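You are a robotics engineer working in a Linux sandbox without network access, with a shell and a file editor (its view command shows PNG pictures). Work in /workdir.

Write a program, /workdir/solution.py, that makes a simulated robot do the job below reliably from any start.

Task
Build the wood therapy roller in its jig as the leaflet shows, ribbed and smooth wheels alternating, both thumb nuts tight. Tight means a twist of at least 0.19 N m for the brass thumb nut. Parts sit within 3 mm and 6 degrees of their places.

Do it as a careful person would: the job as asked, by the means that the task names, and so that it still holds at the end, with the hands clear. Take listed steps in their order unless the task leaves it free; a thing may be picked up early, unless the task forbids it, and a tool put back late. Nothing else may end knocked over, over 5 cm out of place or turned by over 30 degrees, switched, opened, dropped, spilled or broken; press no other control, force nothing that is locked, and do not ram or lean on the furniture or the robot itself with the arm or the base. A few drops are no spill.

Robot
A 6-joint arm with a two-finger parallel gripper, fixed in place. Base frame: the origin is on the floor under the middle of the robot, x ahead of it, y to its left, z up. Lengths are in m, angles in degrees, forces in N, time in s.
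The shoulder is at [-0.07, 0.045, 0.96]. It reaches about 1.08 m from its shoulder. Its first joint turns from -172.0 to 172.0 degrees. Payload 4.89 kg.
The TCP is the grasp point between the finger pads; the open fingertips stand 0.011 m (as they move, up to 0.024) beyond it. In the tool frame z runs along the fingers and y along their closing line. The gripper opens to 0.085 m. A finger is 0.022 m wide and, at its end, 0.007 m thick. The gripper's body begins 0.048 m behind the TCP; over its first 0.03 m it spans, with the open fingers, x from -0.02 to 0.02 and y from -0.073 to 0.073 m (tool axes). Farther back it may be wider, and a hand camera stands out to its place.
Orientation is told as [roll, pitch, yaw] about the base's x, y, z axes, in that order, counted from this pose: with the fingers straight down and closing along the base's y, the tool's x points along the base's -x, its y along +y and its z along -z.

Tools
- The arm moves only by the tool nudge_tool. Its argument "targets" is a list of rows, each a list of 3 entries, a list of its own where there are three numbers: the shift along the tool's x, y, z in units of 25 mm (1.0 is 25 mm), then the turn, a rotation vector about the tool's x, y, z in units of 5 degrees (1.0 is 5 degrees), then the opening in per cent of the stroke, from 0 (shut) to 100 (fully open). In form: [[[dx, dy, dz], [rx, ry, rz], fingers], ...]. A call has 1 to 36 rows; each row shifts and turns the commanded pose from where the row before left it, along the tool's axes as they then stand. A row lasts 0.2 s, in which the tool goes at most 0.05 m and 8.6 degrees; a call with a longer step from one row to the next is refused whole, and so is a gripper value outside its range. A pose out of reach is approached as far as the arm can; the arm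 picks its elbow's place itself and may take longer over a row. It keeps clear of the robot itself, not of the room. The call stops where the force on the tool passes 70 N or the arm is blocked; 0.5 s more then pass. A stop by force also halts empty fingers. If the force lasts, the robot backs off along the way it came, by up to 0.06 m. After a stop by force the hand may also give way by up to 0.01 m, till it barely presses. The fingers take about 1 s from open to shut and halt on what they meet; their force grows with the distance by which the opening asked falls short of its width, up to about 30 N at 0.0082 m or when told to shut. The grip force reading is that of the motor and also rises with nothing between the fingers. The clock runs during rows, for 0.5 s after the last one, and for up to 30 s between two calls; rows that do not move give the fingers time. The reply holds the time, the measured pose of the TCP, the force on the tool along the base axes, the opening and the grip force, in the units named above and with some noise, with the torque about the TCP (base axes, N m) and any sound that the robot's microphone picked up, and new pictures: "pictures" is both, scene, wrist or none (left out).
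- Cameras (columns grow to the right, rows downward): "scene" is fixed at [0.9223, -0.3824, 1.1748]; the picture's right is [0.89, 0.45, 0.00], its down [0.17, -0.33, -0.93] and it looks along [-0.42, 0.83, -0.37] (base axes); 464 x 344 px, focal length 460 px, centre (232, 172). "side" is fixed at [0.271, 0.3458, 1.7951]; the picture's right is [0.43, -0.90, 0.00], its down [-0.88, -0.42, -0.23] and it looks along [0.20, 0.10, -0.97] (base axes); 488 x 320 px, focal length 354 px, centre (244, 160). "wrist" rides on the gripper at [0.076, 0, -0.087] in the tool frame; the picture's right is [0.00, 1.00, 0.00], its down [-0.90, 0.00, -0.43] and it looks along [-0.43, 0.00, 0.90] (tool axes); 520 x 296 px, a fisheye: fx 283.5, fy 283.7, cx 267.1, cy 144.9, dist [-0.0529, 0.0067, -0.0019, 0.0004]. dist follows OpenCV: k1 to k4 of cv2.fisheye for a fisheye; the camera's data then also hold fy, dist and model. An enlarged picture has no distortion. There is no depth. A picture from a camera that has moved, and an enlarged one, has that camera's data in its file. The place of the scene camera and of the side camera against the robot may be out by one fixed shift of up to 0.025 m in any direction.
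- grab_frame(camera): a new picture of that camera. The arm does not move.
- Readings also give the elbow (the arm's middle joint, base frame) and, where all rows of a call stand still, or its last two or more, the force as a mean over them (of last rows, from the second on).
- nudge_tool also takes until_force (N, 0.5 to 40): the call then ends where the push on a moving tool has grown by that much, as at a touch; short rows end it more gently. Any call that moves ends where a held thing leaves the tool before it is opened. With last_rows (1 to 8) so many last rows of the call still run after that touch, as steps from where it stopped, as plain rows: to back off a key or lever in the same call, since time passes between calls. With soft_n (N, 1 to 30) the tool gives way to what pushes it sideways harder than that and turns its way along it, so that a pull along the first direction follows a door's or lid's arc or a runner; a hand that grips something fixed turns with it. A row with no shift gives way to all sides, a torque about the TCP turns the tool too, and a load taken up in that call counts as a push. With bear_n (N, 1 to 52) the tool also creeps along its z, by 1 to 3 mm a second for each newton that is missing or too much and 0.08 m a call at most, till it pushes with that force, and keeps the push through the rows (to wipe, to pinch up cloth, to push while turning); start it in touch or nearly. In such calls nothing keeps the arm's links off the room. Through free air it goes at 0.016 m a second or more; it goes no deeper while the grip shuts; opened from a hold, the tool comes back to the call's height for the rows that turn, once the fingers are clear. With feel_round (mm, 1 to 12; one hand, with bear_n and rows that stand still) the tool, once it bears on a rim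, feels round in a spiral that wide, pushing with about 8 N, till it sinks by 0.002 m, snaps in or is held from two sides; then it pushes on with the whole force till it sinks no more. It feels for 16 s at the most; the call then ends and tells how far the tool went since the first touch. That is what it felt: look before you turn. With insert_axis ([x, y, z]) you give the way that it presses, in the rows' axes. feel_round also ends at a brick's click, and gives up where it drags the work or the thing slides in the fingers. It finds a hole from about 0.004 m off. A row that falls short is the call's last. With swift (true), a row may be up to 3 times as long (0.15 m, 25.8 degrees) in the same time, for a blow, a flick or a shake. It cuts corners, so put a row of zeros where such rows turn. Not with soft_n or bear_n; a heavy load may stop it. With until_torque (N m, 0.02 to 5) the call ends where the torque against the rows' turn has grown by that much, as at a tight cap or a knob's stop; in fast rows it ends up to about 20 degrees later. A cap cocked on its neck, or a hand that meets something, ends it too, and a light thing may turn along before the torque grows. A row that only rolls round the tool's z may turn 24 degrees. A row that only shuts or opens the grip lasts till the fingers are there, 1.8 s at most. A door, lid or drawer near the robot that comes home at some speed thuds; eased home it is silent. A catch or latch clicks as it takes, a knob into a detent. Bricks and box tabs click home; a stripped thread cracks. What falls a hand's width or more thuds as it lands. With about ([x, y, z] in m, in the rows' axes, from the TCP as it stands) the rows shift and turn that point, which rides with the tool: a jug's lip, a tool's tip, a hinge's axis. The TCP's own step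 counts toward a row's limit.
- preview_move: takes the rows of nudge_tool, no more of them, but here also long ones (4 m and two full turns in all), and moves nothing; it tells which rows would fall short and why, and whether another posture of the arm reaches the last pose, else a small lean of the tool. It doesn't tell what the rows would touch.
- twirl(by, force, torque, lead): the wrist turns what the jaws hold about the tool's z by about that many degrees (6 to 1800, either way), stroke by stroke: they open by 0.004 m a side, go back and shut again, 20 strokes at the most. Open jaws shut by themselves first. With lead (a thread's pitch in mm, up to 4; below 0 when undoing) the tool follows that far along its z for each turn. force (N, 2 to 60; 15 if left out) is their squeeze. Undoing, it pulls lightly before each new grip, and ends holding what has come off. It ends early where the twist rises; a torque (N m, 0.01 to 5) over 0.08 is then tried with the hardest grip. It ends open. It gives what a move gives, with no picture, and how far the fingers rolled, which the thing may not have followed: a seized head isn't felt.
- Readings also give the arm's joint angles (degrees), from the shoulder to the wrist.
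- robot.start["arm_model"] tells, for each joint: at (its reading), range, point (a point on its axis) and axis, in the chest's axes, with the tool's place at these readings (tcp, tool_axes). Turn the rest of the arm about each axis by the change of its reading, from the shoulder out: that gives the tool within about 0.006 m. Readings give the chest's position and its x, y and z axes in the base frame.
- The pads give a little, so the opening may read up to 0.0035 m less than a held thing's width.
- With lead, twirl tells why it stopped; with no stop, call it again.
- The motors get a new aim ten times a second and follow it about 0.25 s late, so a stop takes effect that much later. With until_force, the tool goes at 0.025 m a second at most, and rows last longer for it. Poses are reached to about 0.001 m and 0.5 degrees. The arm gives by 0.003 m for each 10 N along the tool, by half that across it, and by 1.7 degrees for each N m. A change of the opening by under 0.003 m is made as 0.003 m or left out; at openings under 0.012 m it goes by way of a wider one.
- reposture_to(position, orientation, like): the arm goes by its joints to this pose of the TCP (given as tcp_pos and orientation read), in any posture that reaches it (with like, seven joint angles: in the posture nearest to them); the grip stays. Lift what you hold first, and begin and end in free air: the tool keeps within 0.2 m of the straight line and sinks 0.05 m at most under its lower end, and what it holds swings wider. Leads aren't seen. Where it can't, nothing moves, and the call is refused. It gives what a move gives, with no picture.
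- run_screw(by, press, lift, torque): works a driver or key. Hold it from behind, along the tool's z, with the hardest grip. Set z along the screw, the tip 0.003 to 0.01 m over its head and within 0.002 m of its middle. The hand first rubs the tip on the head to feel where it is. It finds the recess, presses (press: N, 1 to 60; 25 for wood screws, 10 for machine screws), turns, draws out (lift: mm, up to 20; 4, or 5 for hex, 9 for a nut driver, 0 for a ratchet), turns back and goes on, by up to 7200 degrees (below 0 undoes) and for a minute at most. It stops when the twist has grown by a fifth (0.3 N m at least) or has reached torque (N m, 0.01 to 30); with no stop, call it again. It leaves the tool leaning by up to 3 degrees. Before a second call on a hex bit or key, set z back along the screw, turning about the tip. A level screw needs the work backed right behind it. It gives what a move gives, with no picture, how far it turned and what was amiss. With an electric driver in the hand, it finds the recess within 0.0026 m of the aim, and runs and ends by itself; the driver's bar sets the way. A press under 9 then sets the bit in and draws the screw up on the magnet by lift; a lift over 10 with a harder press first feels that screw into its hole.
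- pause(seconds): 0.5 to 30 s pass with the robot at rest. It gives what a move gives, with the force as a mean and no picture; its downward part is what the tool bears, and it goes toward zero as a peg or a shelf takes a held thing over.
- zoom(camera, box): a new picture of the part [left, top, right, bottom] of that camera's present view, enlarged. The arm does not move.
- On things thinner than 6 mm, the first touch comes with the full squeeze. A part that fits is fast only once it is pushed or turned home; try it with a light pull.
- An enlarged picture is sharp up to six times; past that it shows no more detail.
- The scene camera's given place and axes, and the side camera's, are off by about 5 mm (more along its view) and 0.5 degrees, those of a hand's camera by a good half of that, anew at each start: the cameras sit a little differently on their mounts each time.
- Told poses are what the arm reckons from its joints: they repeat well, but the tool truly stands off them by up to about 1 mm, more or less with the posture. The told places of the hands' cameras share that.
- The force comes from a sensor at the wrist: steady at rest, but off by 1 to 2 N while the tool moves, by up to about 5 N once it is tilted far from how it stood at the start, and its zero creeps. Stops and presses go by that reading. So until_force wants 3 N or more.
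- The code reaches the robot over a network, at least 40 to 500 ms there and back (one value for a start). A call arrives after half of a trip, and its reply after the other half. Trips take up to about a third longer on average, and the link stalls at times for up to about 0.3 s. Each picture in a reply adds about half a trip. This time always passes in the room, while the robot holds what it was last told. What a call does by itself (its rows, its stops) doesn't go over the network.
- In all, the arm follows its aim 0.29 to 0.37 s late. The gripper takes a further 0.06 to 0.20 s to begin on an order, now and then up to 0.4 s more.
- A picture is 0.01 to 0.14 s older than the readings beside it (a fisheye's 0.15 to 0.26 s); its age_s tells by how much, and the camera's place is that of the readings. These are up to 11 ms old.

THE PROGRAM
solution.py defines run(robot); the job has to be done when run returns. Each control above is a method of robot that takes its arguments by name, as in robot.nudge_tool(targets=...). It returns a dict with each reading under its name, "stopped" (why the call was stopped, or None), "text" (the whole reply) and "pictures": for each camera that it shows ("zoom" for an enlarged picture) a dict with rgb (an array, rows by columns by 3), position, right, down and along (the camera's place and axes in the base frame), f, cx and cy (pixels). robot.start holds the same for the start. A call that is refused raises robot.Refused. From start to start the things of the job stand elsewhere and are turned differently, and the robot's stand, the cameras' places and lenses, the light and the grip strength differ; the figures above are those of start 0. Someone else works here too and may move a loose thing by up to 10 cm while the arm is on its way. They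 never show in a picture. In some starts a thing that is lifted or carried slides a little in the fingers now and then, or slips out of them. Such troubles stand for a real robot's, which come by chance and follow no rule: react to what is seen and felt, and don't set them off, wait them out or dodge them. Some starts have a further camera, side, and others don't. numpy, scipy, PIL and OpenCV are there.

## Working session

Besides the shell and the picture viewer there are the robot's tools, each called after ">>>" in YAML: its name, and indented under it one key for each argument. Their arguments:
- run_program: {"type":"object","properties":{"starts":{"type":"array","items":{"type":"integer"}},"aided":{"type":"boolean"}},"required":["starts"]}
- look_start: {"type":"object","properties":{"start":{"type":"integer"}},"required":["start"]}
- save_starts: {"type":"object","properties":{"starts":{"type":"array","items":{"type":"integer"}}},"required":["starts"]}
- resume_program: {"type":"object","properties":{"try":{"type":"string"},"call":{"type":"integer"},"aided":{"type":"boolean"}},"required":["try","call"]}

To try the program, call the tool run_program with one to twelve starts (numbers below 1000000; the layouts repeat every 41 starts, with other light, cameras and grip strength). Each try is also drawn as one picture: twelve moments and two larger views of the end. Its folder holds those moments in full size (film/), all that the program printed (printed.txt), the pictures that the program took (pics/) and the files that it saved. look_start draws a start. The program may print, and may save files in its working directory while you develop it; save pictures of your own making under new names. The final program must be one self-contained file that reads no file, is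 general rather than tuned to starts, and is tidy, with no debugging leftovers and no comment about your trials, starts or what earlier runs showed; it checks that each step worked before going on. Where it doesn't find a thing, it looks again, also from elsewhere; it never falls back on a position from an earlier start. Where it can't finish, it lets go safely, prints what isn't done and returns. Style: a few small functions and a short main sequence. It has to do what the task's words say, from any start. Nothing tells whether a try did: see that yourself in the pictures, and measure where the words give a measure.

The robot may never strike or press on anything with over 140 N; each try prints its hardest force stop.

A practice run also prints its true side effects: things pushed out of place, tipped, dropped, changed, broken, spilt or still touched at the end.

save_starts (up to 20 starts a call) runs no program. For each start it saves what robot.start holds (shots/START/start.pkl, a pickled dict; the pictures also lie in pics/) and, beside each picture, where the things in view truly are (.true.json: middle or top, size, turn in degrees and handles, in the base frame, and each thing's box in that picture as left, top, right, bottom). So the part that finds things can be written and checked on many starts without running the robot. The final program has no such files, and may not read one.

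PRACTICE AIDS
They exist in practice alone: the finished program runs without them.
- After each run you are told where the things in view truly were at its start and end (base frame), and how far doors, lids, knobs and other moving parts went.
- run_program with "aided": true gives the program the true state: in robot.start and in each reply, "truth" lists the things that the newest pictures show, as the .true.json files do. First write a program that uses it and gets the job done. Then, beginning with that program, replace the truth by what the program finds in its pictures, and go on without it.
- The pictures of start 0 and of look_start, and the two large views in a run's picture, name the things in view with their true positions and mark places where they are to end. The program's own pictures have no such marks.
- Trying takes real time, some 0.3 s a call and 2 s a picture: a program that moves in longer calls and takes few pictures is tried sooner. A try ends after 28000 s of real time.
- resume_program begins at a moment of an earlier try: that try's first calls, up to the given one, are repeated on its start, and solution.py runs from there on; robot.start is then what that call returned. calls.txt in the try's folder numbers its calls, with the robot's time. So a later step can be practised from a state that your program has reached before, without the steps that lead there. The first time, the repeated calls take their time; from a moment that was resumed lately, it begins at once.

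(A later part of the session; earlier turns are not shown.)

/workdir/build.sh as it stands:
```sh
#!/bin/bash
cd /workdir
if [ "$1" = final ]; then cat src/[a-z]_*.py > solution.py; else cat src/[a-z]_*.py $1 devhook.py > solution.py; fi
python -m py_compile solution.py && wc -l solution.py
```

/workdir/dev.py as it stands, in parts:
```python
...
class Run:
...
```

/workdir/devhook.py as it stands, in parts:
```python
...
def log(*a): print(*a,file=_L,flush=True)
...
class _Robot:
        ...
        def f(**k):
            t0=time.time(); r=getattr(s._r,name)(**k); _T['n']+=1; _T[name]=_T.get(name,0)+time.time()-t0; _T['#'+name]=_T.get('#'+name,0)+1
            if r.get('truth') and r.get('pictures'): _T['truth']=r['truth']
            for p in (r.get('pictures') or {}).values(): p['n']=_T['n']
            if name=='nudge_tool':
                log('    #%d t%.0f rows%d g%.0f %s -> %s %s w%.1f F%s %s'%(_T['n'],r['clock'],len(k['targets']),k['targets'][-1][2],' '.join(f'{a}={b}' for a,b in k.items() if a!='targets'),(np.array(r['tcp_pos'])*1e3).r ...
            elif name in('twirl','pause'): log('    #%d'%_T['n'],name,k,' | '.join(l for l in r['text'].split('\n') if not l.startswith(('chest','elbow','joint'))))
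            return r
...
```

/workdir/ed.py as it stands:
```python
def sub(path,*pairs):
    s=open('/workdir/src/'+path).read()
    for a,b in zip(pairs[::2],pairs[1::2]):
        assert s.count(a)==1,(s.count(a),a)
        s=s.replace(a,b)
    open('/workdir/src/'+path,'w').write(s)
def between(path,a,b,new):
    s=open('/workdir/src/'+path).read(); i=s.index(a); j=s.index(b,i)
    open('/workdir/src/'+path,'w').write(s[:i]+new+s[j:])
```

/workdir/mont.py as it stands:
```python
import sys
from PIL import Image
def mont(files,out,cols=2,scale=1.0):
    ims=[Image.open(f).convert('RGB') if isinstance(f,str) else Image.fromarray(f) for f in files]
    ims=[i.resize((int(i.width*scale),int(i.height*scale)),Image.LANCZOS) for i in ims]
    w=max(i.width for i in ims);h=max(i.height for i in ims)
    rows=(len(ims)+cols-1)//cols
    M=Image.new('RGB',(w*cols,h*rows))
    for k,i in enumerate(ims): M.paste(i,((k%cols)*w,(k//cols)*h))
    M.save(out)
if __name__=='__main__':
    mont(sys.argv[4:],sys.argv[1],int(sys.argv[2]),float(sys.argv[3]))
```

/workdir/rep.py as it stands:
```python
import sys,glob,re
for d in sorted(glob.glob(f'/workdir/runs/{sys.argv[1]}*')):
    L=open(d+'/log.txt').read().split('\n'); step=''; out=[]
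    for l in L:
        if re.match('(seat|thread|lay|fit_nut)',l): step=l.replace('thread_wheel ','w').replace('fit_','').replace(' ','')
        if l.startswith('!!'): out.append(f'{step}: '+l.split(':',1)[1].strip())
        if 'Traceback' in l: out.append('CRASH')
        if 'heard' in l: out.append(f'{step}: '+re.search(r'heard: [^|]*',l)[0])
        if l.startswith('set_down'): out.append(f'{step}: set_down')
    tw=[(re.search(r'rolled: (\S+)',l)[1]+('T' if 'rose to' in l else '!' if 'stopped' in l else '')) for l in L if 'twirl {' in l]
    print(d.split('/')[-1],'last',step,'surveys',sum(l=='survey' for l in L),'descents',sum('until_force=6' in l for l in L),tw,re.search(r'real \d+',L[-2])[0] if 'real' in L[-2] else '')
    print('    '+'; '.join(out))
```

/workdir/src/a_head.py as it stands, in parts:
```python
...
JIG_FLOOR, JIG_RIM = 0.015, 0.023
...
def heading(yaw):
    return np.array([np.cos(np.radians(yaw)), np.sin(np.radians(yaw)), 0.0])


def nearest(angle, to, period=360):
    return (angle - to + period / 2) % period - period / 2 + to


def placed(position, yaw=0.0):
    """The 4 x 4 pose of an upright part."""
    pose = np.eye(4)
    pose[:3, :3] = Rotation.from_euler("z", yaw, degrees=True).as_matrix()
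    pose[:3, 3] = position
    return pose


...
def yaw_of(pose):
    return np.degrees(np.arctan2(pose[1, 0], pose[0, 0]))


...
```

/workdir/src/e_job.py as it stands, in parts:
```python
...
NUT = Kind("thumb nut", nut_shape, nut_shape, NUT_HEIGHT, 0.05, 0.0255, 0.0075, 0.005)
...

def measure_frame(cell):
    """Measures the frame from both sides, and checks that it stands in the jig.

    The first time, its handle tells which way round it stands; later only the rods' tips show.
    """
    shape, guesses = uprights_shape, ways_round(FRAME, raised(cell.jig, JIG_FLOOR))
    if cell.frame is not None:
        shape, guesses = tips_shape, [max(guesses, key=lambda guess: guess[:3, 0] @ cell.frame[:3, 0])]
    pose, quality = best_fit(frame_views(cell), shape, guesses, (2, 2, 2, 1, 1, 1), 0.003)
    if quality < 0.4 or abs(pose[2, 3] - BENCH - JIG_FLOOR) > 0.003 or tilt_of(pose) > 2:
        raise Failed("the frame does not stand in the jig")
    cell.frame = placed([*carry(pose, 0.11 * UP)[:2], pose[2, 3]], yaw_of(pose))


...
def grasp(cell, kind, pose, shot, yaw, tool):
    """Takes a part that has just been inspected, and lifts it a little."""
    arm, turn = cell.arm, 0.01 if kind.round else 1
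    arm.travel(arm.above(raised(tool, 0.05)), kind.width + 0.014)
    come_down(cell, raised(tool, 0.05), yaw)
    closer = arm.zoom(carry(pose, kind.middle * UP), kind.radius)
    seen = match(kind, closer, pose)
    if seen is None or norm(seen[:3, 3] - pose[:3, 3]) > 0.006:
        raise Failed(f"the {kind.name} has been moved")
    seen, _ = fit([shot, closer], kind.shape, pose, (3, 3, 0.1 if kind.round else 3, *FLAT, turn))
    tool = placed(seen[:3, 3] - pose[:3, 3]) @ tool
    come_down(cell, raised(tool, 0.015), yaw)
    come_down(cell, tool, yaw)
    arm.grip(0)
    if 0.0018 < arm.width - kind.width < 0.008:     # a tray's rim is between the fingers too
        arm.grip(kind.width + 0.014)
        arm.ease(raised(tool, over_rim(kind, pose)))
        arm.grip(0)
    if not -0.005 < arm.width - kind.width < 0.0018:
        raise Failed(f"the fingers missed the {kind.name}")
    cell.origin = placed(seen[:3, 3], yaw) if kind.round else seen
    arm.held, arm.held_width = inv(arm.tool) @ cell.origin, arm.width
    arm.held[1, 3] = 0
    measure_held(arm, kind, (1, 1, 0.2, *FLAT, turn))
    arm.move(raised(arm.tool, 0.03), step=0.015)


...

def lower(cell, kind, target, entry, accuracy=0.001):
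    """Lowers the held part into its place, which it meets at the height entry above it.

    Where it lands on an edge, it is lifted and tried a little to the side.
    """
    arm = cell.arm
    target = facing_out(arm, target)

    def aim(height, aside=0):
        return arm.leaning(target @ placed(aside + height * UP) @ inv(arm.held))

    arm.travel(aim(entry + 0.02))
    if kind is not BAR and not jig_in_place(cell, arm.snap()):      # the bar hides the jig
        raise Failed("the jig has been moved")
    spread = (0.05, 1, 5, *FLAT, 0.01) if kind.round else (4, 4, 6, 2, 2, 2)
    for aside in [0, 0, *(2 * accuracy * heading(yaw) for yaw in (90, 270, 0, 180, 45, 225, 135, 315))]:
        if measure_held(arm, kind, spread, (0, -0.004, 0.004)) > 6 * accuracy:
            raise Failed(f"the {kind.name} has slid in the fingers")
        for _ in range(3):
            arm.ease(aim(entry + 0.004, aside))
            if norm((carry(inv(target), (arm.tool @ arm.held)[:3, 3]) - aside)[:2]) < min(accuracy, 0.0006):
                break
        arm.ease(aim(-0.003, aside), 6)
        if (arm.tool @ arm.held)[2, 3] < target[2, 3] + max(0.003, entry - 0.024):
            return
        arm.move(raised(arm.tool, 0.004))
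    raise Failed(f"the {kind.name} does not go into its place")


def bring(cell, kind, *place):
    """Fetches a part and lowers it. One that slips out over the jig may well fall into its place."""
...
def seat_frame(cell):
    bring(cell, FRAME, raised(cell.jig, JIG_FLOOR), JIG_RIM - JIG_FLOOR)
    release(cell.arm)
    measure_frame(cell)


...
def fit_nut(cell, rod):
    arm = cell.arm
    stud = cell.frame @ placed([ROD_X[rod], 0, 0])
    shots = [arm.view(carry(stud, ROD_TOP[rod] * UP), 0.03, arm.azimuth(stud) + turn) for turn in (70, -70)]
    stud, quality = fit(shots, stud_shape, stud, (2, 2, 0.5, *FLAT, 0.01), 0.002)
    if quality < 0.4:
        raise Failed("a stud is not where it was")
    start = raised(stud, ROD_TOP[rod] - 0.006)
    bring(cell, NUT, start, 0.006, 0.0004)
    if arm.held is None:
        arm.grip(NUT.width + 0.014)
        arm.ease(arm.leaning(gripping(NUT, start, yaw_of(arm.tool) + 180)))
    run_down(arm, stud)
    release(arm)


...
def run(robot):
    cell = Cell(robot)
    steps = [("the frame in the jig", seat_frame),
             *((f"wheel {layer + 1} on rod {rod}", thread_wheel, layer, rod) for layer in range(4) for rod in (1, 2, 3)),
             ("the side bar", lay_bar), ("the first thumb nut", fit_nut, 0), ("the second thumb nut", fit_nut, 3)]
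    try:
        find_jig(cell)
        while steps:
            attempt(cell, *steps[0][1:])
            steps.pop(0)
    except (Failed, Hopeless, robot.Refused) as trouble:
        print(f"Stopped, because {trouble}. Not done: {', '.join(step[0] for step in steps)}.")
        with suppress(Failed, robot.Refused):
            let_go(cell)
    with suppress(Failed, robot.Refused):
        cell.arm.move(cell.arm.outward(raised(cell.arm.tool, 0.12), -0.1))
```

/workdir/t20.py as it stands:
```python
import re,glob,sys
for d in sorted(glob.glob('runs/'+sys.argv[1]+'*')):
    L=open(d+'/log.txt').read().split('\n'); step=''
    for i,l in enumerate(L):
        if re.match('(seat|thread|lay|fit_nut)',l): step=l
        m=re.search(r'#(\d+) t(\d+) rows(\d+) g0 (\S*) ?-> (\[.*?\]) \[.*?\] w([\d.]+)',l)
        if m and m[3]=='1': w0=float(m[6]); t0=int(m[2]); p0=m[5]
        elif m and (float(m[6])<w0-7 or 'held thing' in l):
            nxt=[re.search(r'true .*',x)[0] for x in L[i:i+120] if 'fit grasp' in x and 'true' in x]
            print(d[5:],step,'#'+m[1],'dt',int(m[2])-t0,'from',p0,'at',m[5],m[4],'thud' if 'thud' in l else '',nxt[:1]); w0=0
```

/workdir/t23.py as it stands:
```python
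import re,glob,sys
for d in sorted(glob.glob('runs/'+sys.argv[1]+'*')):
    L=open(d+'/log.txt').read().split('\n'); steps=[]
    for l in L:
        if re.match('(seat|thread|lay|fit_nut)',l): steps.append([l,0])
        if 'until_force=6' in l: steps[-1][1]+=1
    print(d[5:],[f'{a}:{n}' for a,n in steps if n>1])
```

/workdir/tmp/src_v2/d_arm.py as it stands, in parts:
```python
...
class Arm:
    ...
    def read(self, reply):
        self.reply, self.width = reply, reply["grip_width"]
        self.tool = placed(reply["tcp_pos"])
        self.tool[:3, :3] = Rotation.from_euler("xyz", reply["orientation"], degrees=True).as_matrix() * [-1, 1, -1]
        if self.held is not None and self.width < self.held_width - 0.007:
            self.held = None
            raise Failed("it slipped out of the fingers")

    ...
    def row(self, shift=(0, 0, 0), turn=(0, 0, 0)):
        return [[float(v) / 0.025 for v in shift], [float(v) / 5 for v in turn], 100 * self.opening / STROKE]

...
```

>>> run_program:
  starts: [43,44,45,46,47,48,49,50,51,59]
  aided: true

```text
start 43: the program ran to its end; ended at 975 s after 390 calls; force stops 0; side effects: none; picture: runs/016_start43/film.png
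truly, at the start (base frame, m): roller jig middle [0.636, 0.417, 0.751], turned -53.0 degrees; roller frame middle [0.803, 0.233, 0.805], turned 43.0 degrees; side bar middle [0.847, 0.186, 0.751], turned 43.0 degrees; ribbed pale wheel middle [0.395, 0.584, 0.754], turned -43.0 degrees; smooth dark wheel middle [0.279, 0.584, 0.754], turned 166.0 degrees; ribbed pale wheel middle [0.442, 0.742, 0.754], turned -43.0 degrees; smooth dark wheel middle [0.525, 0.609, 0.754], turned 36.0 degrees; ribbed pale wheel middle [0.398, 0.479, 0.754], turned -43.0 degrees; smooth dark wheel middle [0.502, 0.701, 0.754], turned -99.0 degrees; ribbed pale wheel middle [0.34, 0.513, 0.754], turned 136.0 degrees; smooth dark wheel middle [0.391, 0.688, 0.754], turned -43.0 degrees; ribbed pale wheel middle [0.573, 0.764, 0.75], turned -29.0 degrees; smooth dark wheel middle [0.341, 0.634, 0.754], turned -43.0 degrees; ribbed pale wheel middle [0.634, 0.615, 0.75], turned -147.0 degrees; smooth dark wheel middle [0.449, 0.533, 0.754], turned -43.0 degrees; brass thumb nut middle [0.856, 0.117, 0.751], turned -47.0 degrees
truly, at the end (base frame, m): roller jig middle [0.636, 0.417, 0.751], turned -53.0 degrees; roller frame middle [0.635, 0.417, 0.816], turned 127.0 degrees; side bar middle [0.635, 0.417, 0.857], turned -53.0 degrees; ribbed pale wheel middle [0.619, 0.438, 0.799], turned 21.0 degrees; smooth dark wheel middle [0.619, 0.438, 0.779], turned -79.0 degrees; ribbed pale wheel middle [0.651, 0.397, 0.819], turned -98.0 degrees; smooth dark wheel middle [0.651, 0.397, 0.839], turned 1.0 degrees; ribbed pale wheel middle [0.588, 0.479, 0.779], turned -1.0 degrees; smooth dark wheel middle [0.588, 0.48, 0.839], turned -16.0 degrees; ribbed pale wheel middle [0.651, 0.396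, 0.779], turned 29.0 degrees; smooth dark wheel middle [0.619, 0.438, 0.819], turned -53.0 degrees; ribbed pale wheel middle [0.619, 0.438, 0.839], turned 45.0 degrees; smooth dark wheel middle [0.588, 0.479, 0.799], turned -16.0 degrees; ribbed pale wheel middle [0.588, 0.48, 0.819], turned -21.0 degrees; smooth dark wheel middle [0.651, 0.397, 0.799], turned -57.0 degrees; brass thumb nut middle [0.588, 0.48, 0.871], turned 21.0 degrees

start 44: the program ran to its end; ended at 1164 s after 543 calls; force stops 0; side effects: none; picture: runs/016_start44/film.png
truly, at the start (base frame, m): roller jig middle [0.685, 0.466, 0.751], turned 70.0 degrees; roller frame middle [0.878, 0.279, 0.805], turned 53.0 degrees; side bar middle [0.929, 0.24, 0.751], turned 53.0 degrees; ribbed pale wheel middle [0.543, 0.662, 0.754], turned -9.0 degrees; smooth dark wheel middle [0.407, 0.624, 0.754], turned -45.0 degrees; ribbed pale wheel middle [0.57, 0.767, 0.754], turned -51.0 degrees; smooth dark wheel middle [0.7, 0.779, 0.75], turned -112.0 degrees; ribbed pale wheel middle [0.511, 0.52, 0.754], turned -45.0 degrees; smooth dark wheel middle [0.668, 0.677, 0.754], turned -45.0 degrees; ribbed pale wheel middle [0.459, 0.572, 0.754], turned -45.0 degrees; smooth dark wheel middle [0.511, 0.729, 0.754], turned -45.0 degrees; ribbed pale wheel middle [0.616, 0.624, 0.754], turned -45.0 degrees; smooth dark wheel middle [0.459, 0.677, 0.754], turned -45.0 degrees; ribbed pale wheel middle [0.616, 0.729, 0.754], turned -45.0 degrees; smooth dark wheel middle [0.564, 0.572, 0.754], turned -45.0 degrees; brass thumb nut middle [0.949, 0.174, 0.751], turned -37.0 degrees
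truly, at the end (base frame, m): roller jig middle [0.685, 0.466, 0.751], turned 70.0 degrees; roller frame middle [0.685, 0.465, 0.816], turned 70.0 degrees; side bar middle [0.685, 0.466, 0.857], turned 70.0 degrees; ribbed pale wheel middle [0.694, 0.49, 0.799], turned 2.0 degrees; smooth dark wheel middle [0.694, 0.49, 0.779], turned 29.0 degrees; ribbed pale wheel middle [0.694, 0.49, 0.839], turned -37.0 degrees; smooth dark wheel middle [0.712, 0.539, 0.839], turned 8.0 degrees; ribbed pale wheel middle [0.676, 0.442, 0.779], turned -53.0 degrees; smooth dark wheel middle [0.676, 0.442, 0.839], turned 6.0 degrees; ribbed pale wheel middle [0.712, 0.539, 0.779], turned -38.0 degrees; smooth dark wheel middle [0.694, 0.49, 0.819], turned 34.0 degrees; ribbed pale wheel middle [0.676, 0.442, 0.819], turned 34.0 degrees; smooth dark wheel middle [0.712, 0.539, 0.799], turned 34.0 degrees; ribbed pale wheel middle [0.712, 0.539, 0.819], turned 25.0 degrees; smooth dark wheel middle [0.676, 0.441, 0.799], turned 44.0 degrees; brass thumb nut middle [0.712, 0.539, 0.871], turned -35.0 degrees

start 45: the program ran to its end; ended at 998 s after 357 calls; force stops 0; side effects: none; picture: runs/016_start45/film.png
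truly, at the start (base frame, m): roller jig middle [0.59, 0.382, 0.751], turned 22.0 degrees; roller frame middle [0.782, 0.225, 0.805], turned 38.0 degrees; side bar middle [0.822, 0.174, 0.751], turned 38.0 degrees; ribbed pale wheel middle [0.37, 0.554, 0.754], turned -45.0 degrees; smooth dark wheel middle [0.265, 0.554, 0.754], turned -45.0 degrees; ribbed pale wheel middle [0.422, 0.711, 0.754], turned -45.0 degrees; smooth dark wheel middle [0.422, 0.606, 0.754], turned -45.0 degrees; ribbed pale wheel middle [0.37, 0.449, 0.754], turned -45.0 degrees; smooth dark wheel middle [0.473, 0.644, 0.754], turned -96.0 degrees; ribbed pale wheel middle [0.317, 0.501, 0.754], turned -45.0 degrees; smooth dark wheel middle [0.37, 0.658, 0.754], turned -45.0 degrees; ribbed pale wheel middle [0.474, 0.554, 0.754], turned -45.0 degrees; smooth dark wheel middle [0.327, 0.598, 0.754], turned 143.0 degrees; ribbed pale wheel middle [0.55, 0.724, 0.75], turned 144.0 degrees; smooth dark wheel middle [0.422, 0.501, 0.754], turned -45.0 degrees; brass thumb nut middle [0.825, 0.105, 0.751], turned -52.0 degrees
truly, at the end (base frame, m): roller jig middle [0.59, 0.382, 0.751], turned 22.0 degrees; roller frame middle [0.59, 0.382, 0.816], turned -159.0 degrees; side bar middle [0.59, 0.382, 0.857], turned 21.0 degrees; ribbed pale wheel middle [0.566, 0.372, 0.799], turned -15.0 degrees; smooth dark wheel middle [0.565, 0.372, 0.779], turned -33.0 degrees; ribbed pale wheel middle [0.517, 0.354, 0.819], turned -24.0 degrees; smooth dark wheel middle [0.565, 0.372, 0.819], turned -87.0 degrees; ribbed pale wheel middle [0.614, 0.392, 0.779], turned -113.0 degrees; smooth dark wheel middle [0.517, 0.354, 0.839], turned -132.0 degrees; ribbed pale wheel middle [0.517, 0.354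, 0.779], turned -86.0 degrees; smooth dark wheel middle [0.614, 0.391, 0.839], turned -158.0 degrees; ribbed pale wheel middle [0.614, 0.392, 0.819], turned -16.0 degrees; smooth dark wheel middle [0.517, 0.354, 0.799], turned 95.0 degrees; ribbed pale wheel middle [0.566, 0.372, 0.839], turned 110.0 degrees; smooth dark wheel middle [0.614, 0.391, 0.799], turned -18.0 degrees; brass thumb nut middle [0.662, 0.41, 0.872], turned -60.0 degrees

start 46: the program ran to its end; ended at 1074 s after 377 calls; force stops 0; side effects: none; picture: runs/016_start46/film.png
truly, at the start (base frame, m): roller jig middle [0.603, 0.465, 0.751], turned -170.0 degrees; roller frame middle [0.809, 0.327, 0.805], turned 44.0 degrees; side bar middle [0.854, 0.28, 0.751], turned 44.0 degrees; ribbed pale wheel middle [0.405, 0.66, 0.754], turned -45.0 degrees; smooth dark wheel middle [0.301, 0.66, 0.754], turned -45.0 degrees; ribbed pale wheel middle [0.457, 0.817, 0.754], turned -45.0 degrees; smooth dark wheel middle [0.457, 0.712, 0.754], turned -45.0 degrees; ribbed pale wheel middle [0.386, 0.552, 0.754], turned -117.0 degrees; smooth dark wheel middle [0.572, 0.722, 0.754], turned -105.0 degrees; ribbed pale wheel middle [0.353, 0.607, 0.754], turned -45.0 degrees; smooth dark wheel middle [0.405, 0.764, 0.754], turned -45.0 degrees; ribbed pale wheel middle [0.51, 0.66, 0.754], turned -45.0 degrees; smooth dark wheel middle [0.353, 0.712, 0.754], turned -45.0 degrees; ribbed pale wheel middle [0.51, 0.764, 0.754], turned -45.0 degrees; smooth dark wheel middle [0.457, 0.607, 0.754], turned -45.0 degrees; brass thumb nut middle [0.864, 0.212, 0.751], turned -46.0 degrees
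truly, at the end (base frame, m): roller jig middle [0.603, 0.465, 0.751], turned -170.0 degrees; roller frame middle [0.604, 0.465, 0.816], turned -170.0 degrees; side bar middle [0.604, 0.465, 0.857], turned 9.0 degrees; ribbed pale wheel middle [0.578, 0.461, 0.799], turned -101.0 degrees; smooth dark wheel middle [0.577, 0.46, 0.779], turned -46.0 degrees; ribbed pale wheel middle [0.578, 0.461, 0.839], turned -120.0 degrees; smooth dark wheel middle [0.578, 0.46, 0.819], turned -98.0 degrees; ribbed pale wheel middle [0.629, 0.469, 0.779], turned -160.0 degrees; smooth dark wheel middle [0.526, 0.452, 0.839], turned -134.0 degrees; ribbed pale wheel middle [0.527, 0.452, 0.779], turned -93.0 degrees; smooth dark wheel middle [0.629, 0.469, 0.839], turned -171.0 degrees; ribbed pale wheel middle [0.629, 0.469, 0.819], turned -27.0 degrees; smooth dark wheel middle [0.526, 0.451, 0.799], turned -21.0 degrees; ribbed pale wheel middle [0.526, 0.452, 0.819], turned -98.0 degrees; smooth dark wheel middle [0.629, 0.469, 0.799], turned -24.0 degrees; brass thumb nut middle [0.68, 0.478, 0.872], turned -69.0 degrees

start 47: the program ran to its end; ended at 1068 s after 397 calls; force stops 0; side effects: none; picture: runs/016_start47/film.png
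truly, at the start (base frame, m): roller jig middle [0.552, 0.489, 0.751], turned -43.0 degrees; roller frame middle [0.741, 0.316, 0.805], turned 30.0 degrees; side bar middle [0.774, 0.26, 0.751], turned 30.0 degrees; ribbed pale wheel middle [0.344, 0.649, 0.754], turned 86.0 degrees; smooth dark wheel middle [0.233, 0.651, 0.754], turned -43.0 degrees; ribbed pale wheel middle [0.385, 0.812, 0.754], turned -43.0 degrees; smooth dark wheel middle [0.417, 0.729, 0.754], turned 136.0 degrees; ribbed pale wheel middle [0.35, 0.538, 0.754], turned 36.0 degrees; smooth dark wheel middle [0.493, 0.711, 0.754], turned -43.0 degrees; ribbed pale wheel middle [0.287, 0.6, 0.754], turned -43.0 degrees; smooth dark wheel middle [0.33, 0.782, 0.754], turned -24.0 degrees; ribbed pale wheel middle [0.442, 0.657, 0.754], turned -43.0 degrees; smooth dark wheel middle [0.284, 0.705, 0.754], turned -43.0 degrees; ribbed pale wheel middle [0.519, 0.81, 0.75], turned -54.0 degrees; smooth dark wheel middle [0.391, 0.603, 0.754], turned -43.0 degrees; brass thumb nut middle [0.767, 0.191, 0.751], turned -60.0 degrees
truly, at the end (base frame, m): roller jig middle [0.552, 0.489, 0.751], turned -43.0 degrees; roller frame middle [0.553, 0.488, 0.816], turned 136.0 degrees; side bar middle [0.553, 0.488, 0.857], turned -43.0 degrees; ribbed pale wheel middle [0.534, 0.505, 0.799], turned -9.0 degrees; smooth dark wheel middle [0.534, 0.506, 0.779], turned 92.0 degrees; ribbed pale wheel middle [0.496, 0.541, 0.819], turned 95.0 degrees; smooth dark wheel middle [0.533, 0.506, 0.819], turned 30.0 degrees; ribbed pale wheel middle [0.571, 0.47, 0.779], turned -6.0 degrees; smooth dark wheel middle [0.496, 0.541, 0.839], turned 86.0 degrees; ribbed pale wheel middle [0.496, 0.541, 0.779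], turned 23.0 degrees; smooth dark wheel middle [0.572, 0.47, 0.839], turned 152.0 degrees; ribbed pale wheel middle [0.572, 0.47, 0.819], turned -78.0 degrees; smooth dark wheel middle [0.496, 0.541, 0.799], turned -43.0 degrees; ribbed pale wheel middle [0.534, 0.506, 0.839], turned 152.0 degrees; smooth dark wheel middle [0.571, 0.47, 0.799], turned -71.0 degrees; brass thumb nut middle [0.609, 0.434, 0.872], turned -126.0 degrees

start 48: the program ran to its end; ended at 1012 s after 431 calls; force stops 0; side effects: none; picture: runs/016_start48/film.png
truly, at the start (base frame, m): roller jig middle [0.703, 0.354, 0.751], turned -124.0 degrees; roller frame middle [0.851, 0.216, 0.805], turned 50.0 degrees; side bar middle [0.901, 0.174, 0.751], turned 50.0 degrees; ribbed pale wheel middle [0.454, 0.561, 0.754], turned 134.0 degrees; smooth dark wheel middle [0.336, 0.554, 0.754], turned -45.0 degrees; ribbed pale wheel middle [0.493, 0.711, 0.754], turned -45.0 degrees; smooth dark wheel middle [0.543, 0.656, 0.754], turned 87.0 degrees; ribbed pale wheel middle [0.441, 0.449, 0.754], turned -45.0 degrees; smooth dark wheel middle [0.665, 0.574, 0.75], turned 21.0 degrees; ribbed pale wheel middle [0.388, 0.501, 0.754], turned -45.0 degrees; smooth dark wheel middle [0.441, 0.658, 0.754], turned -45.0 degrees; ribbed pale wheel middle [0.568, 0.582, 0.754], turned -54.0 degrees; smooth dark wheel middle [0.388, 0.606, 0.754], turned -45.0 degrees; ribbed pale wheel middle [0.594, 0.715, 0.75], turned -66.0 degrees; smooth dark wheel middle [0.493, 0.501, 0.754], turned -45.0 degrees; brass thumb nut middle [0.918, 0.108, 0.751], turned -40.0 degrees
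truly, at the end (base frame, m): roller jig middle [0.703, 0.354, 0.751], turned -124.0 degrees; roller frame middle [0.703, 0.354, 0.816], turned 55.0 degrees; side bar middle [0.704, 0.355, 0.857], turned 56.0 degrees; ribbed pale wheel middle [0.718, 0.376, 0.799], turned 125.0 degrees; smooth dark wheel middle [0.719, 0.376, 0.779], turned 11.0 degrees; ribbed pale wheel middle [0.748, 0.419, 0.819], turned 17.0 degrees; smooth dark wheel middle [0.689, 0.333, 0.839], turned 91.0 degrees; ribbed pale wheel middle [0.689, 0.333, 0.779], turned -68.0 degrees; smooth dark wheel middle [0.748, 0.418, 0.839], turned -54.0 degrees; ribbed pale wheel middle [0.747, 0.419, 0.779], turned -61.0 degrees; smooth dark wheel middle [0.718, 0.376, 0.819], turned 20.0 degrees; ribbed pale wheel middle [0.688, 0.333, 0.819], turned 2.0 degrees; smooth dark wheel middle [0.748, 0.419, 0.799], turned 20.0 degrees; ribbed pale wheel middle [0.719, 0.376, 0.839], turned -61.0 degrees; smooth dark wheel middle [0.688, 0.332, 0.799], turned 28.0 degrees; brass thumb nut middle [0.659, 0.29, 0.872], turned -23.0 degrees

start 49: the program ran to its end; ended at 972 s after 383 calls; force stops 0; side effects: none; picture: runs/016_start49/film.png
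truly, at the start (base frame, m): roller jig middle [0.535, 0.451, 0.751], turned -140.0 degrees; roller frame middle [0.772, 0.294, 0.805], turned 25.0 degrees; side bar middle [0.8, 0.235, 0.751], turned 25.0 degrees; ribbed pale wheel middle [0.37, 0.624, 0.754], turned -45.0 degrees; smooth dark wheel middle [0.255, 0.629, 0.754], turned 39.0 degrees; ribbed pale wheel middle [0.422, 0.781, 0.754], turned -45.0 degrees; smooth dark wheel middle [0.46, 0.716, 0.754], turned 162.0 degrees; ribbed pale wheel middle [0.37, 0.52, 0.754], turned -45.0 degrees; smooth dark wheel middle [0.527, 0.677, 0.754], turned -45.0 degrees; ribbed pale wheel middle [0.317, 0.572, 0.754], turned -45.0 degrees; smooth dark wheel middle [0.37, 0.729, 0.754], turned -45.0 degrees; ribbed pale wheel middle [0.551, 0.603, 0.75], turned 135.0 degrees; smooth dark wheel middle [0.317, 0.677, 0.754], turned -45.0 degrees; ribbed pale wheel middle [0.543, 0.791, 0.75], turned -140.0 degrees; smooth dark wheel middle [0.422, 0.572, 0.754], turned -45.0 degrees; brass thumb nut middle [0.787, 0.167, 0.751], turned -65.0 degrees
truly, at the end (base frame, m): roller jig middle [0.535, 0.451, 0.751], turned -140.0 degrees; roller frame middle [0.535, 0.451, 0.816], turned -141.0 degrees; side bar middle [0.535, 0.452, 0.857], turned 39.0 degrees; ribbed pale wheel middle [0.515, 0.434, 0.799], turned -68.0 degrees; smooth dark wheel middle [0.515, 0.435, 0.779], turned 71.0 degrees; ribbed pale wheel middle [0.475, 0.402, 0.819], turned -10.0 degrees; smooth dark wheel middle [0.555, 0.467, 0.839], turned 148.0 degrees; ribbed pale wheel middle [0.555, 0.467, 0.779], turned -79.0 degrees; smooth dark wheel middle [0.474, 0.402, 0.839], turned -10.0 degrees; ribbed pale wheel middle [0.475, 0.402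, 0.779], turned -68.0 degrees; smooth dark wheel middle [0.515, 0.434, 0.819], turned -142.0 degrees; ribbed pale wheel middle [0.555, 0.468, 0.819], turned -142.0 degrees; smooth dark wheel middle [0.475, 0.402, 0.799], turned -1.0 degrees; ribbed pale wheel middle [0.515, 0.435, 0.839], turned 149.0 degrees; smooth dark wheel middle [0.555, 0.467, 0.799], turned 1.0 degrees; brass thumb nut middle [0.595, 0.501, 0.872], turned -35.0 degrees

start 50: the program ran to its end; ended at 959 s after 382 calls; force stops 0; side effects: none; picture: runs/016_start50/film.png
truly, at the start (base frame, m): roller jig middle [0.61, 0.506, 0.751], turned 14.0 degrees; roller frame middle [0.747, 0.307, 0.805], turned 44.0 degrees; side bar middle [0.792, 0.26, 0.751], turned 44.0 degrees; ribbed pale wheel middle [0.405, 0.66, 0.754], turned -45.0 degrees; smooth dark wheel middle [0.301, 0.66, 0.754], turned -45.0 degrees; ribbed pale wheel middle [0.457, 0.817, 0.754], turned -45.0 degrees; smooth dark wheel middle [0.457, 0.712, 0.754], turned -45.0 degrees; ribbed pale wheel middle [0.405, 0.555, 0.754], turned -45.0 degrees; smooth dark wheel middle [0.562, 0.712, 0.754], turned -45.0 degrees; ribbed pale wheel middle [0.353, 0.607, 0.754], turned -45.0 degrees; smooth dark wheel middle [0.405, 0.764, 0.754], turned -45.0 degrees; ribbed pale wheel middle [0.51, 0.66, 0.754], turned -45.0 degrees; smooth dark wheel middle [0.353, 0.712, 0.754], turned -45.0 degrees; ribbed pale wheel middle [0.51, 0.764, 0.754], turned -45.0 degrees; smooth dark wheel middle [0.457, 0.607, 0.754], turned -45.0 degrees; brass thumb nut middle [0.802, 0.192, 0.751], turned -46.0 degrees
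truly, at the end (base frame, m): roller jig middle [0.61, 0.506, 0.751], turned 14.0 degrees; roller frame middle [0.61, 0.506, 0.816], turned -167.0 degrees; side bar middle [0.611, 0.506, 0.857], turned 14.0 degrees; ribbed pale wheel middle [0.585, 0.5, 0.799], turned -95.0 degrees; smooth dark wheel middle [0.585, 0.5, 0.779], turned -26.0 degrees; ribbed pale wheel middle [0.585, 0.5, 0.839], turned -116.0 degrees; smooth dark wheel middle [0.585, 0.5, 0.819], turned -94.0 degrees; ribbed pale wheel middle [0.635, 0.512, 0.779], turned -108.0 degrees; smooth dark wheel middle [0.534, 0.488, 0.839], turned -36.0 degrees; ribbed pale wheel middle [0.534, 0.488, 0.779], turned -93.0 degrees; smooth dark wheel middle [0.635, 0.512, 0.839], turned -130.0 degrees; ribbed pale wheel middle [0.635, 0.512, 0.819], turned -21.0 degrees; smooth dark wheel middle [0.534, 0.488, 0.799], turned -135.0 degrees; ribbed pale wheel middle [0.534, 0.488, 0.819], turned -101.0 degrees; smooth dark wheel middle [0.635, 0.512, 0.799], turned -9.0 degrees; brass thumb nut middle [0.686, 0.525, 0.872], turned -67.0 degrees

start 51: the program ran to its end; ended at 1119 s after 533 calls; force stops 0; side effects: none; picture: runs/016_start51/film.png
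truly, at the start (base frame, m): roller jig middle [0.737, 0.468, 0.751], turned -124.0 degrees; roller frame middle [0.894, 0.318, 0.805], turned 15.0 degrees; side bar middle [0.911, 0.255, 0.751], turned 15.0 degrees; ribbed pale wheel middle [0.51, 0.626, 0.754], turned -46.0 degrees; smooth dark wheel middle [0.385, 0.634, 0.754], turned 43.0 degrees; ribbed pale wheel middle [0.564, 0.783, 0.754], turned -46.0 degrees; smooth dark wheel middle [0.563, 0.678, 0.754], turned -46.0 degrees; ribbed pale wheel middle [0.51, 0.522, 0.754], turned -46.0 degrees; smooth dark wheel middle [0.667, 0.77, 0.75], turned 126.0 degrees; ribbed pale wheel middle [0.458, 0.574, 0.754], turned -46.0 degrees; smooth dark wheel middle [0.511, 0.731, 0.754], turned -46.0 degrees; ribbed pale wheel middle [0.633, 0.62, 0.754], turned 22.0 degrees; smooth dark wheel middle [0.469, 0.68, 0.754], turned -31.0 degrees; ribbed pale wheel middle [0.616, 0.73, 0.754], turned -46.0 degrees; smooth dark wheel middle [0.562, 0.574, 0.754], turned -46.0 degrees; brass thumb nut middle [0.888, 0.19, 0.751], turned -75.0 degrees
truly, at the end (base frame, m): roller jig middle [0.737, 0.468, 0.751], turned -124.0 degrees; roller frame middle [0.737, 0.469, 0.816], turned -125.0 degrees; side bar middle [0.737, 0.469, 0.857], turned 55.0 degrees; ribbed pale wheel middle [0.722, 0.447, 0.799], turned -20.0 degrees; smooth dark wheel middle [0.722, 0.447, 0.779], turned 11.0 degrees; ribbed pale wheel middle [0.693, 0.405, 0.819], turned -67.0 degrees; smooth dark wheel middle [0.722, 0.447, 0.819], turned -45.0 degrees; ribbed pale wheel middle [0.753, 0.49, 0.779], turned -69.0 degrees; smooth dark wheel middle [0.693, 0.405, 0.839], turned 149.0 degrees; ribbed pale wheel middle [0.692, 0.405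, 0.779], turned -56.0 degrees; smooth dark wheel middle [0.752, 0.49, 0.839], turned 20.0 degrees; ribbed pale wheel middle [0.752, 0.49, 0.819], turned 122.0 degrees; smooth dark wheel middle [0.692, 0.405, 0.799], turned 17.0 degrees; ribbed pale wheel middle [0.723, 0.448, 0.839], turned -44.0 degrees; smooth dark wheel middle [0.752, 0.49, 0.799], turned 17.0 degrees; brass thumb nut middle [0.692, 0.405, 0.871], turned -35.0 degrees

start 59: the program ran to its end; ended at 1206 s after 550 calls; force stops 0; side effects: none; picture: runs/016_start59/film.png
truly, at the start (base frame, m): roller jig middle [0.704, 0.436, 0.751], turned 50.0 degrees; roller frame middle [0.882, 0.247, 0.805], turned 56.0 degrees; side bar middle [0.936, 0.211, 0.751], turned 56.0 degrees; ribbed pale wheel middle [0.511, 0.624, 0.754], turned -45.0 degrees; smooth dark wheel middle [0.407, 0.624, 0.754], turned -45.0 degrees; ribbed pale wheel middle [0.564, 0.781, 0.754], turned -45.0 degrees; smooth dark wheel middle [0.564, 0.677, 0.754], turned -45.0 degrees; ribbed pale wheel middle [0.511, 0.52, 0.754], turned -45.0 degrees; smooth dark wheel middle [0.668, 0.677, 0.754], turned -45.0 degrees; ribbed pale wheel middle [0.459, 0.572, 0.754], turned -45.0 degrees; smooth dark wheel middle [0.511, 0.729, 0.754], turned -45.0 degrees; ribbed pale wheel middle [0.616, 0.624, 0.754], turned -45.0 degrees; smooth dark wheel middle [0.459, 0.677, 0.754], turned -45.0 degrees; ribbed pale wheel middle [0.629, 0.737, 0.754], turned 12.0 degrees; smooth dark wheel middle [0.564, 0.572, 0.754], turned -45.0 degrees; brass thumb nut middle [0.96, 0.147, 0.751], turned -34.0 degrees
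truly, at the end (base frame, m): roller jig middle [0.704, 0.436, 0.751], turned 50.0 degrees; roller frame middle [0.704, 0.436, 0.816], turned 50.0 degrees; side bar middle [0.704, 0.436, 0.857], turned 50.0 degrees; ribbed pale wheel middle [0.72, 0.456, 0.799], turned -52.0 degrees; smooth dark wheel middle [0.721, 0.456, 0.779], turned 10.0 degrees; ribbed pale wheel middle [0.754, 0.497, 0.819], turned -71.0 degrees; smooth dark wheel middle [0.72, 0.457, 0.819], turned -48.0 degrees; ribbed pale wheel middle [0.687, 0.417, 0.779], turned -73.0 degrees; smooth dark wheel middle [0.753, 0.497, 0.839], turned -72.0 degrees; ribbed pale wheel middle [0.754, 0.497, 0.779], turned -59.0 degrees; smooth dark wheel middle [0.687, 0.417, 0.839], turned 26.0 degrees; ribbed pale wheel middle [0.687, 0.417, 0.819], turned 14.0 degrees; smooth dark wheel middle [0.754, 0.497, 0.799], turned 22.0 degrees; ribbed pale wheel middle [0.721, 0.457, 0.839], turned 14.0 degrees; smooth dark wheel middle [0.687, 0.417, 0.799], turned 24.0 degrees; brass thumb nut middle [0.754, 0.496, 0.871], turned -37.0 degrees
```

```bash
cd /workdir && python rep.py 016 && python t20.py 016 | sed 's/  */ /g'; python t23.py 016; grep -h -m1 -o "twirl {.*rose to.*" runs/016_start51/log.txt | cut -c1-700
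```

```text
016_start43 last nut3 surveys 1 descents 20 ['980.0', '900.0', '304.0T', '1150.0', '900.0', '498.0T'] real 2033
    
016_start44 last nut3 surveys 5 descents 17 ['1100.0', '900.0', '201.0T', '1090.0', '900.0', '566.0T'] real 2137
    seat_frame: it slipped out of the fingers; w33: set_down; nut0: set_down
016_start45 last nut3 surveys 1 descents 16 ['1050.0', '900.0', '228.0T', '1050.0', '900.0', '633.0T'] real 1981
    
016_start46 last nut3 surveys 1 descents 16 ['1030.0', '900.0', '261.0T', '1030.0', '900.0', '634.0T'] real 2096
    
016_start47 last nut3 surveys 2 descents 16 ['980.0', '900.0', '301.0T', '1150.0', '900.0', '498.0T'] real 2124
    w32: set_down
016_start48 last nut3 surveys 2 descents 22 ['1090.0', '900.0', '201.0T', '1080.0', '900.0', '571.0T'] real 2011
    nut3: set_down
016_start49 last nut3 surveys 2 descents 16 ['1060.0', '900.0', '230.0T', '1060.0', '900.0', '629.0T'] real 2013
    w32: set_down
016_start50 last nut3 surveys 1 descents 19 ['1030.0', '910.0', '252.0T', '1030.0', '900.0', '649.0T'] real 2071
    
016_start51 last nut3 surveys 6 descents 18 ['1080.0', '900.0', '226.0T', '1090.0', '900.0', '547.0T'] real 2176
    w23: set_down; w33: set_down; nut0: set_down
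016_start59 last nut3 surveys 6 descents 16 ['1080.0', '900.0', '225.0T', '1080.0', '900.0', '550.0T'] real 2198
    w23: set_down; w32: set_down; nut0: set_down
016_start44 seat_frame #28 dt 4 from [877.5 279.2 841.4] at [877.9 279.2 920.8] ['true roller frame d=[0.7 0.6] dz=0.6 yaw52 tilt0']
016_start43 ['seat_frame:2', 'thread_wheel 3 2:3', 'fit_nut 0:2']
016_start44 ['seat_frame:2']
016_start45 []
016_start46 []
016_start47 []
016_start48 ['seat_frame:7']
016_start49 []
016_start50 ['thread_wheel 3 2:2', 'fit_nut 3:3']
016_start51 ['seat_frame:2', 'fit_nut 3:2']
016_start59 []
twirl {'by': 1800, 'force': 15, 'torque': 0.3, 'lead': 1.0} clock: 851.6 | tcp_pos: [0.7827, 0.5307, 0.8927] | orientation: [1.0, 0.4, 52.0] | force: [-0.7, 0.5, -0.8] | mean force: [-0.85, 0.56, -0.63] | wrist_torque: [-0.08, -0.12, -0.01] | grip_width: 0.0389 | gripper_force: 0.0 | fingers rolled: 226.0 | strokes: 4 | stopped: the twist at the wrist rose to the torque asked for
```

```bash
cd /workdir && cat > t24.py <<'E'
from dev import *
import re,sys
for d in sorted(glob.glob('runs/01[56]*')):
    R=Run(d[5:]); L=open(R.dir+'/log.txt').read(); L=L[:L.index('thread_wheel')]
    J=R.fits[0]['pose']; fr=[f for f in R.fits if f['who']=='measure_frame']; F=max(fr[:2],key=lambda f:f['q'])['pose']
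    o=[]
    for m in re.finditer(r'#(\d+) t\d+ rows\d+ g0 until_force=6 -> \[(.*?)\] (\[.*?\]) w(\S+) F(\[.*?\])',L):
        p=np.array(m[2].split(),float)/1e3; n=int(m[1])
        mh=max([f for f in R.fits if f['who']=='measure_held' and f['n'][0]<n][-3:],key=lambda f:f['q']); held=inv(R.meta[mh['n'][0]]['tool'])@mh['pose']
        T=placed(p); T[:3,:3]=Rotation.from_euler('xyz',eval(m[3]),degrees=True).as_matrix()*[-1,1,-1]
        rel=inv(J)@T@held; o.append('(%.1f %.1f z%.1f y%.1f)'%(*(rel[:3,3]*1e3-[0,0,15]),nearest(yaw_of(rel),0,180)))
    rel=inv(J)@F
    print(d[5:].replace('start',''),' '.join(o[:4]),'| final %.1f %.1f y%.1f'%(*(rel[:2,3]*1e3),nearest(yaw_of(rel),0,180)))
E
python t24.py
```

```text
015_1 (-0.0 0.0 z1.7 y0.3) | final -0.1 0.1 y0.4
015_11 (-0.2 0.4 z1.2 y-0.1) | final -0.1 -0.1 y-0.1
015_12 (-0.4 -0.6 z9.5 y0.1) (0.7 -0.9 z0.8 y0.2) | final 0.8 -0.8 y0.2
015_13 (0.3 0.4 z0.7 y0.2) | final 0.0 0.6 y0.2
015_14 (0.1 0.0 z0.7 y-0.0) | final 0.3 -0.5 y-0.1
015_15 (-0.4 0.2 z1.2 y0.3) | final -0.7 -0.3 y0.5
015_16 (0.1 -0.4 z8.7 y-0.2) (0.7 -0.4 z0.6 y-0.2) | final 1.0 -0.4 y-0.3
015_17 (-0.6 -0.6 z1.6 y-0.2) | final -0.0 -0.0 y-0.2
015_18 (-0.0 0.3 z0.1 y-0.0) | final -0.1 -0.4 y-0.1
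015_19 (-0.7 -0.1 z6.4 y-0.1) (-0.1 -0.3 z8.5 y0.3) (-0.4 -1.3 z9.2 y-0.2) (-0.0 1.5 z9.4 y0.2) | final -0.3 0.4 y0.0
016_43 (-0.1 -0.7 z8.5 y0.0) (-0.9 0.9 z0.5 y-0.0) | final -0.3 0.7 y-0.0
016_44 (0.4 -0.9 z9.2 y-0.1) (-0.4 -0.2 z0.8 y-0.1) | final -0.4 -0.7 y-0.1
016_45 (0.0 -0.3 z0.8 y0.1) | final 0.3 -0.3 y0.2
016_46 (-0.2 -0.3 z1.0 y0.0) | final 0.2 0.1 y0.0
016_47 (0.3 0.4 z0.8 y0.1) | final 0.3 -0.1 y0.0
016_48 (0.2 0.4 z12.3 y-0.3) (-0.1 -0.6 z8.9 y0.2) (-0.2 1.7 z8.8 y-0.2) (-0.2 -2.0 z8.4 y0.1) | final 1.0 0.6 y-0.0
016_49 (-0.2 -0.1 z1.1 y-0.1) | final -0.6 0.0 y-0.0
016_50 (-0.4 0.0 z0.7 y0.3) | final -0.5 0.1 y0.2
016_51 (-0.6 -0.3 z7.7 y-0.1) (0.5 -0.4 z1.2 y0.4) | final -0.3 -0.4 y0.1
016_59 (-0.3 -0.1 z0.9 y0.2) | final 0.2 -0.6 y0.2
```

```bash
cd /workdir && python - <<'E'
from ed import *
sub('e_job.py',
"def lower(cell, kind, target, entry, accuracy=0.001):","def lower(cell, kind, target, entry, step=0.002):",
"Where it lands on an edge, it is lifted and tried a little to the side.","Where it lands on an edge, it is lifted and tried a step to the side.",
"(2 * accuracy * heading(yaw) for","(step * heading(yaw) for",
"(0, -0.004, 0.004)) > 6 * accuracy:","(0, -0.004, 0.004)) > (0.0024 if kind is NUT else 0.006):",
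"< min(accuracy, 0.0006):","< min(step / 2, 0.0006):",
"bring(cell, NUT, start, 0.006, 0.0004)","bring(cell, NUT, start, 0.006, 0.0008)",
"JIG_RIM - JIG_FLOOR)","JIG_RIM - JIG_FLOOR, 0.001)",
"    except (Failed, Hopeless, robot.Refused) as trouble:","    except Exception as trouble:        # whatever it is, the hand has to let go safely")
E
cat > x4.py <<'E'

_mh=measure_held; _seen=set(); _at=attempt; _step=[None]
def attempt(cell,step,*a):
    _step[0]=(step,a); return _at(cell,step,*a)
def measure_held(arm,kind,spread,slides=(0,)):
    if len(slides)>1 and _step[0] not in _seen:
        _seen.add(_step[0]); log('TEST DROP',kind.name)
        arm.opening=arm.width+0.006; arm.robot.nudge_tool(targets=[arm.row()]); arm.opening=0
        arm.read(arm.robot.nudge_tool(targets=[arm.row()]))
    return _mh(arm,kind,spread,slides)
E
./build.sh x4.py
```

```text
1070 solution.py
```

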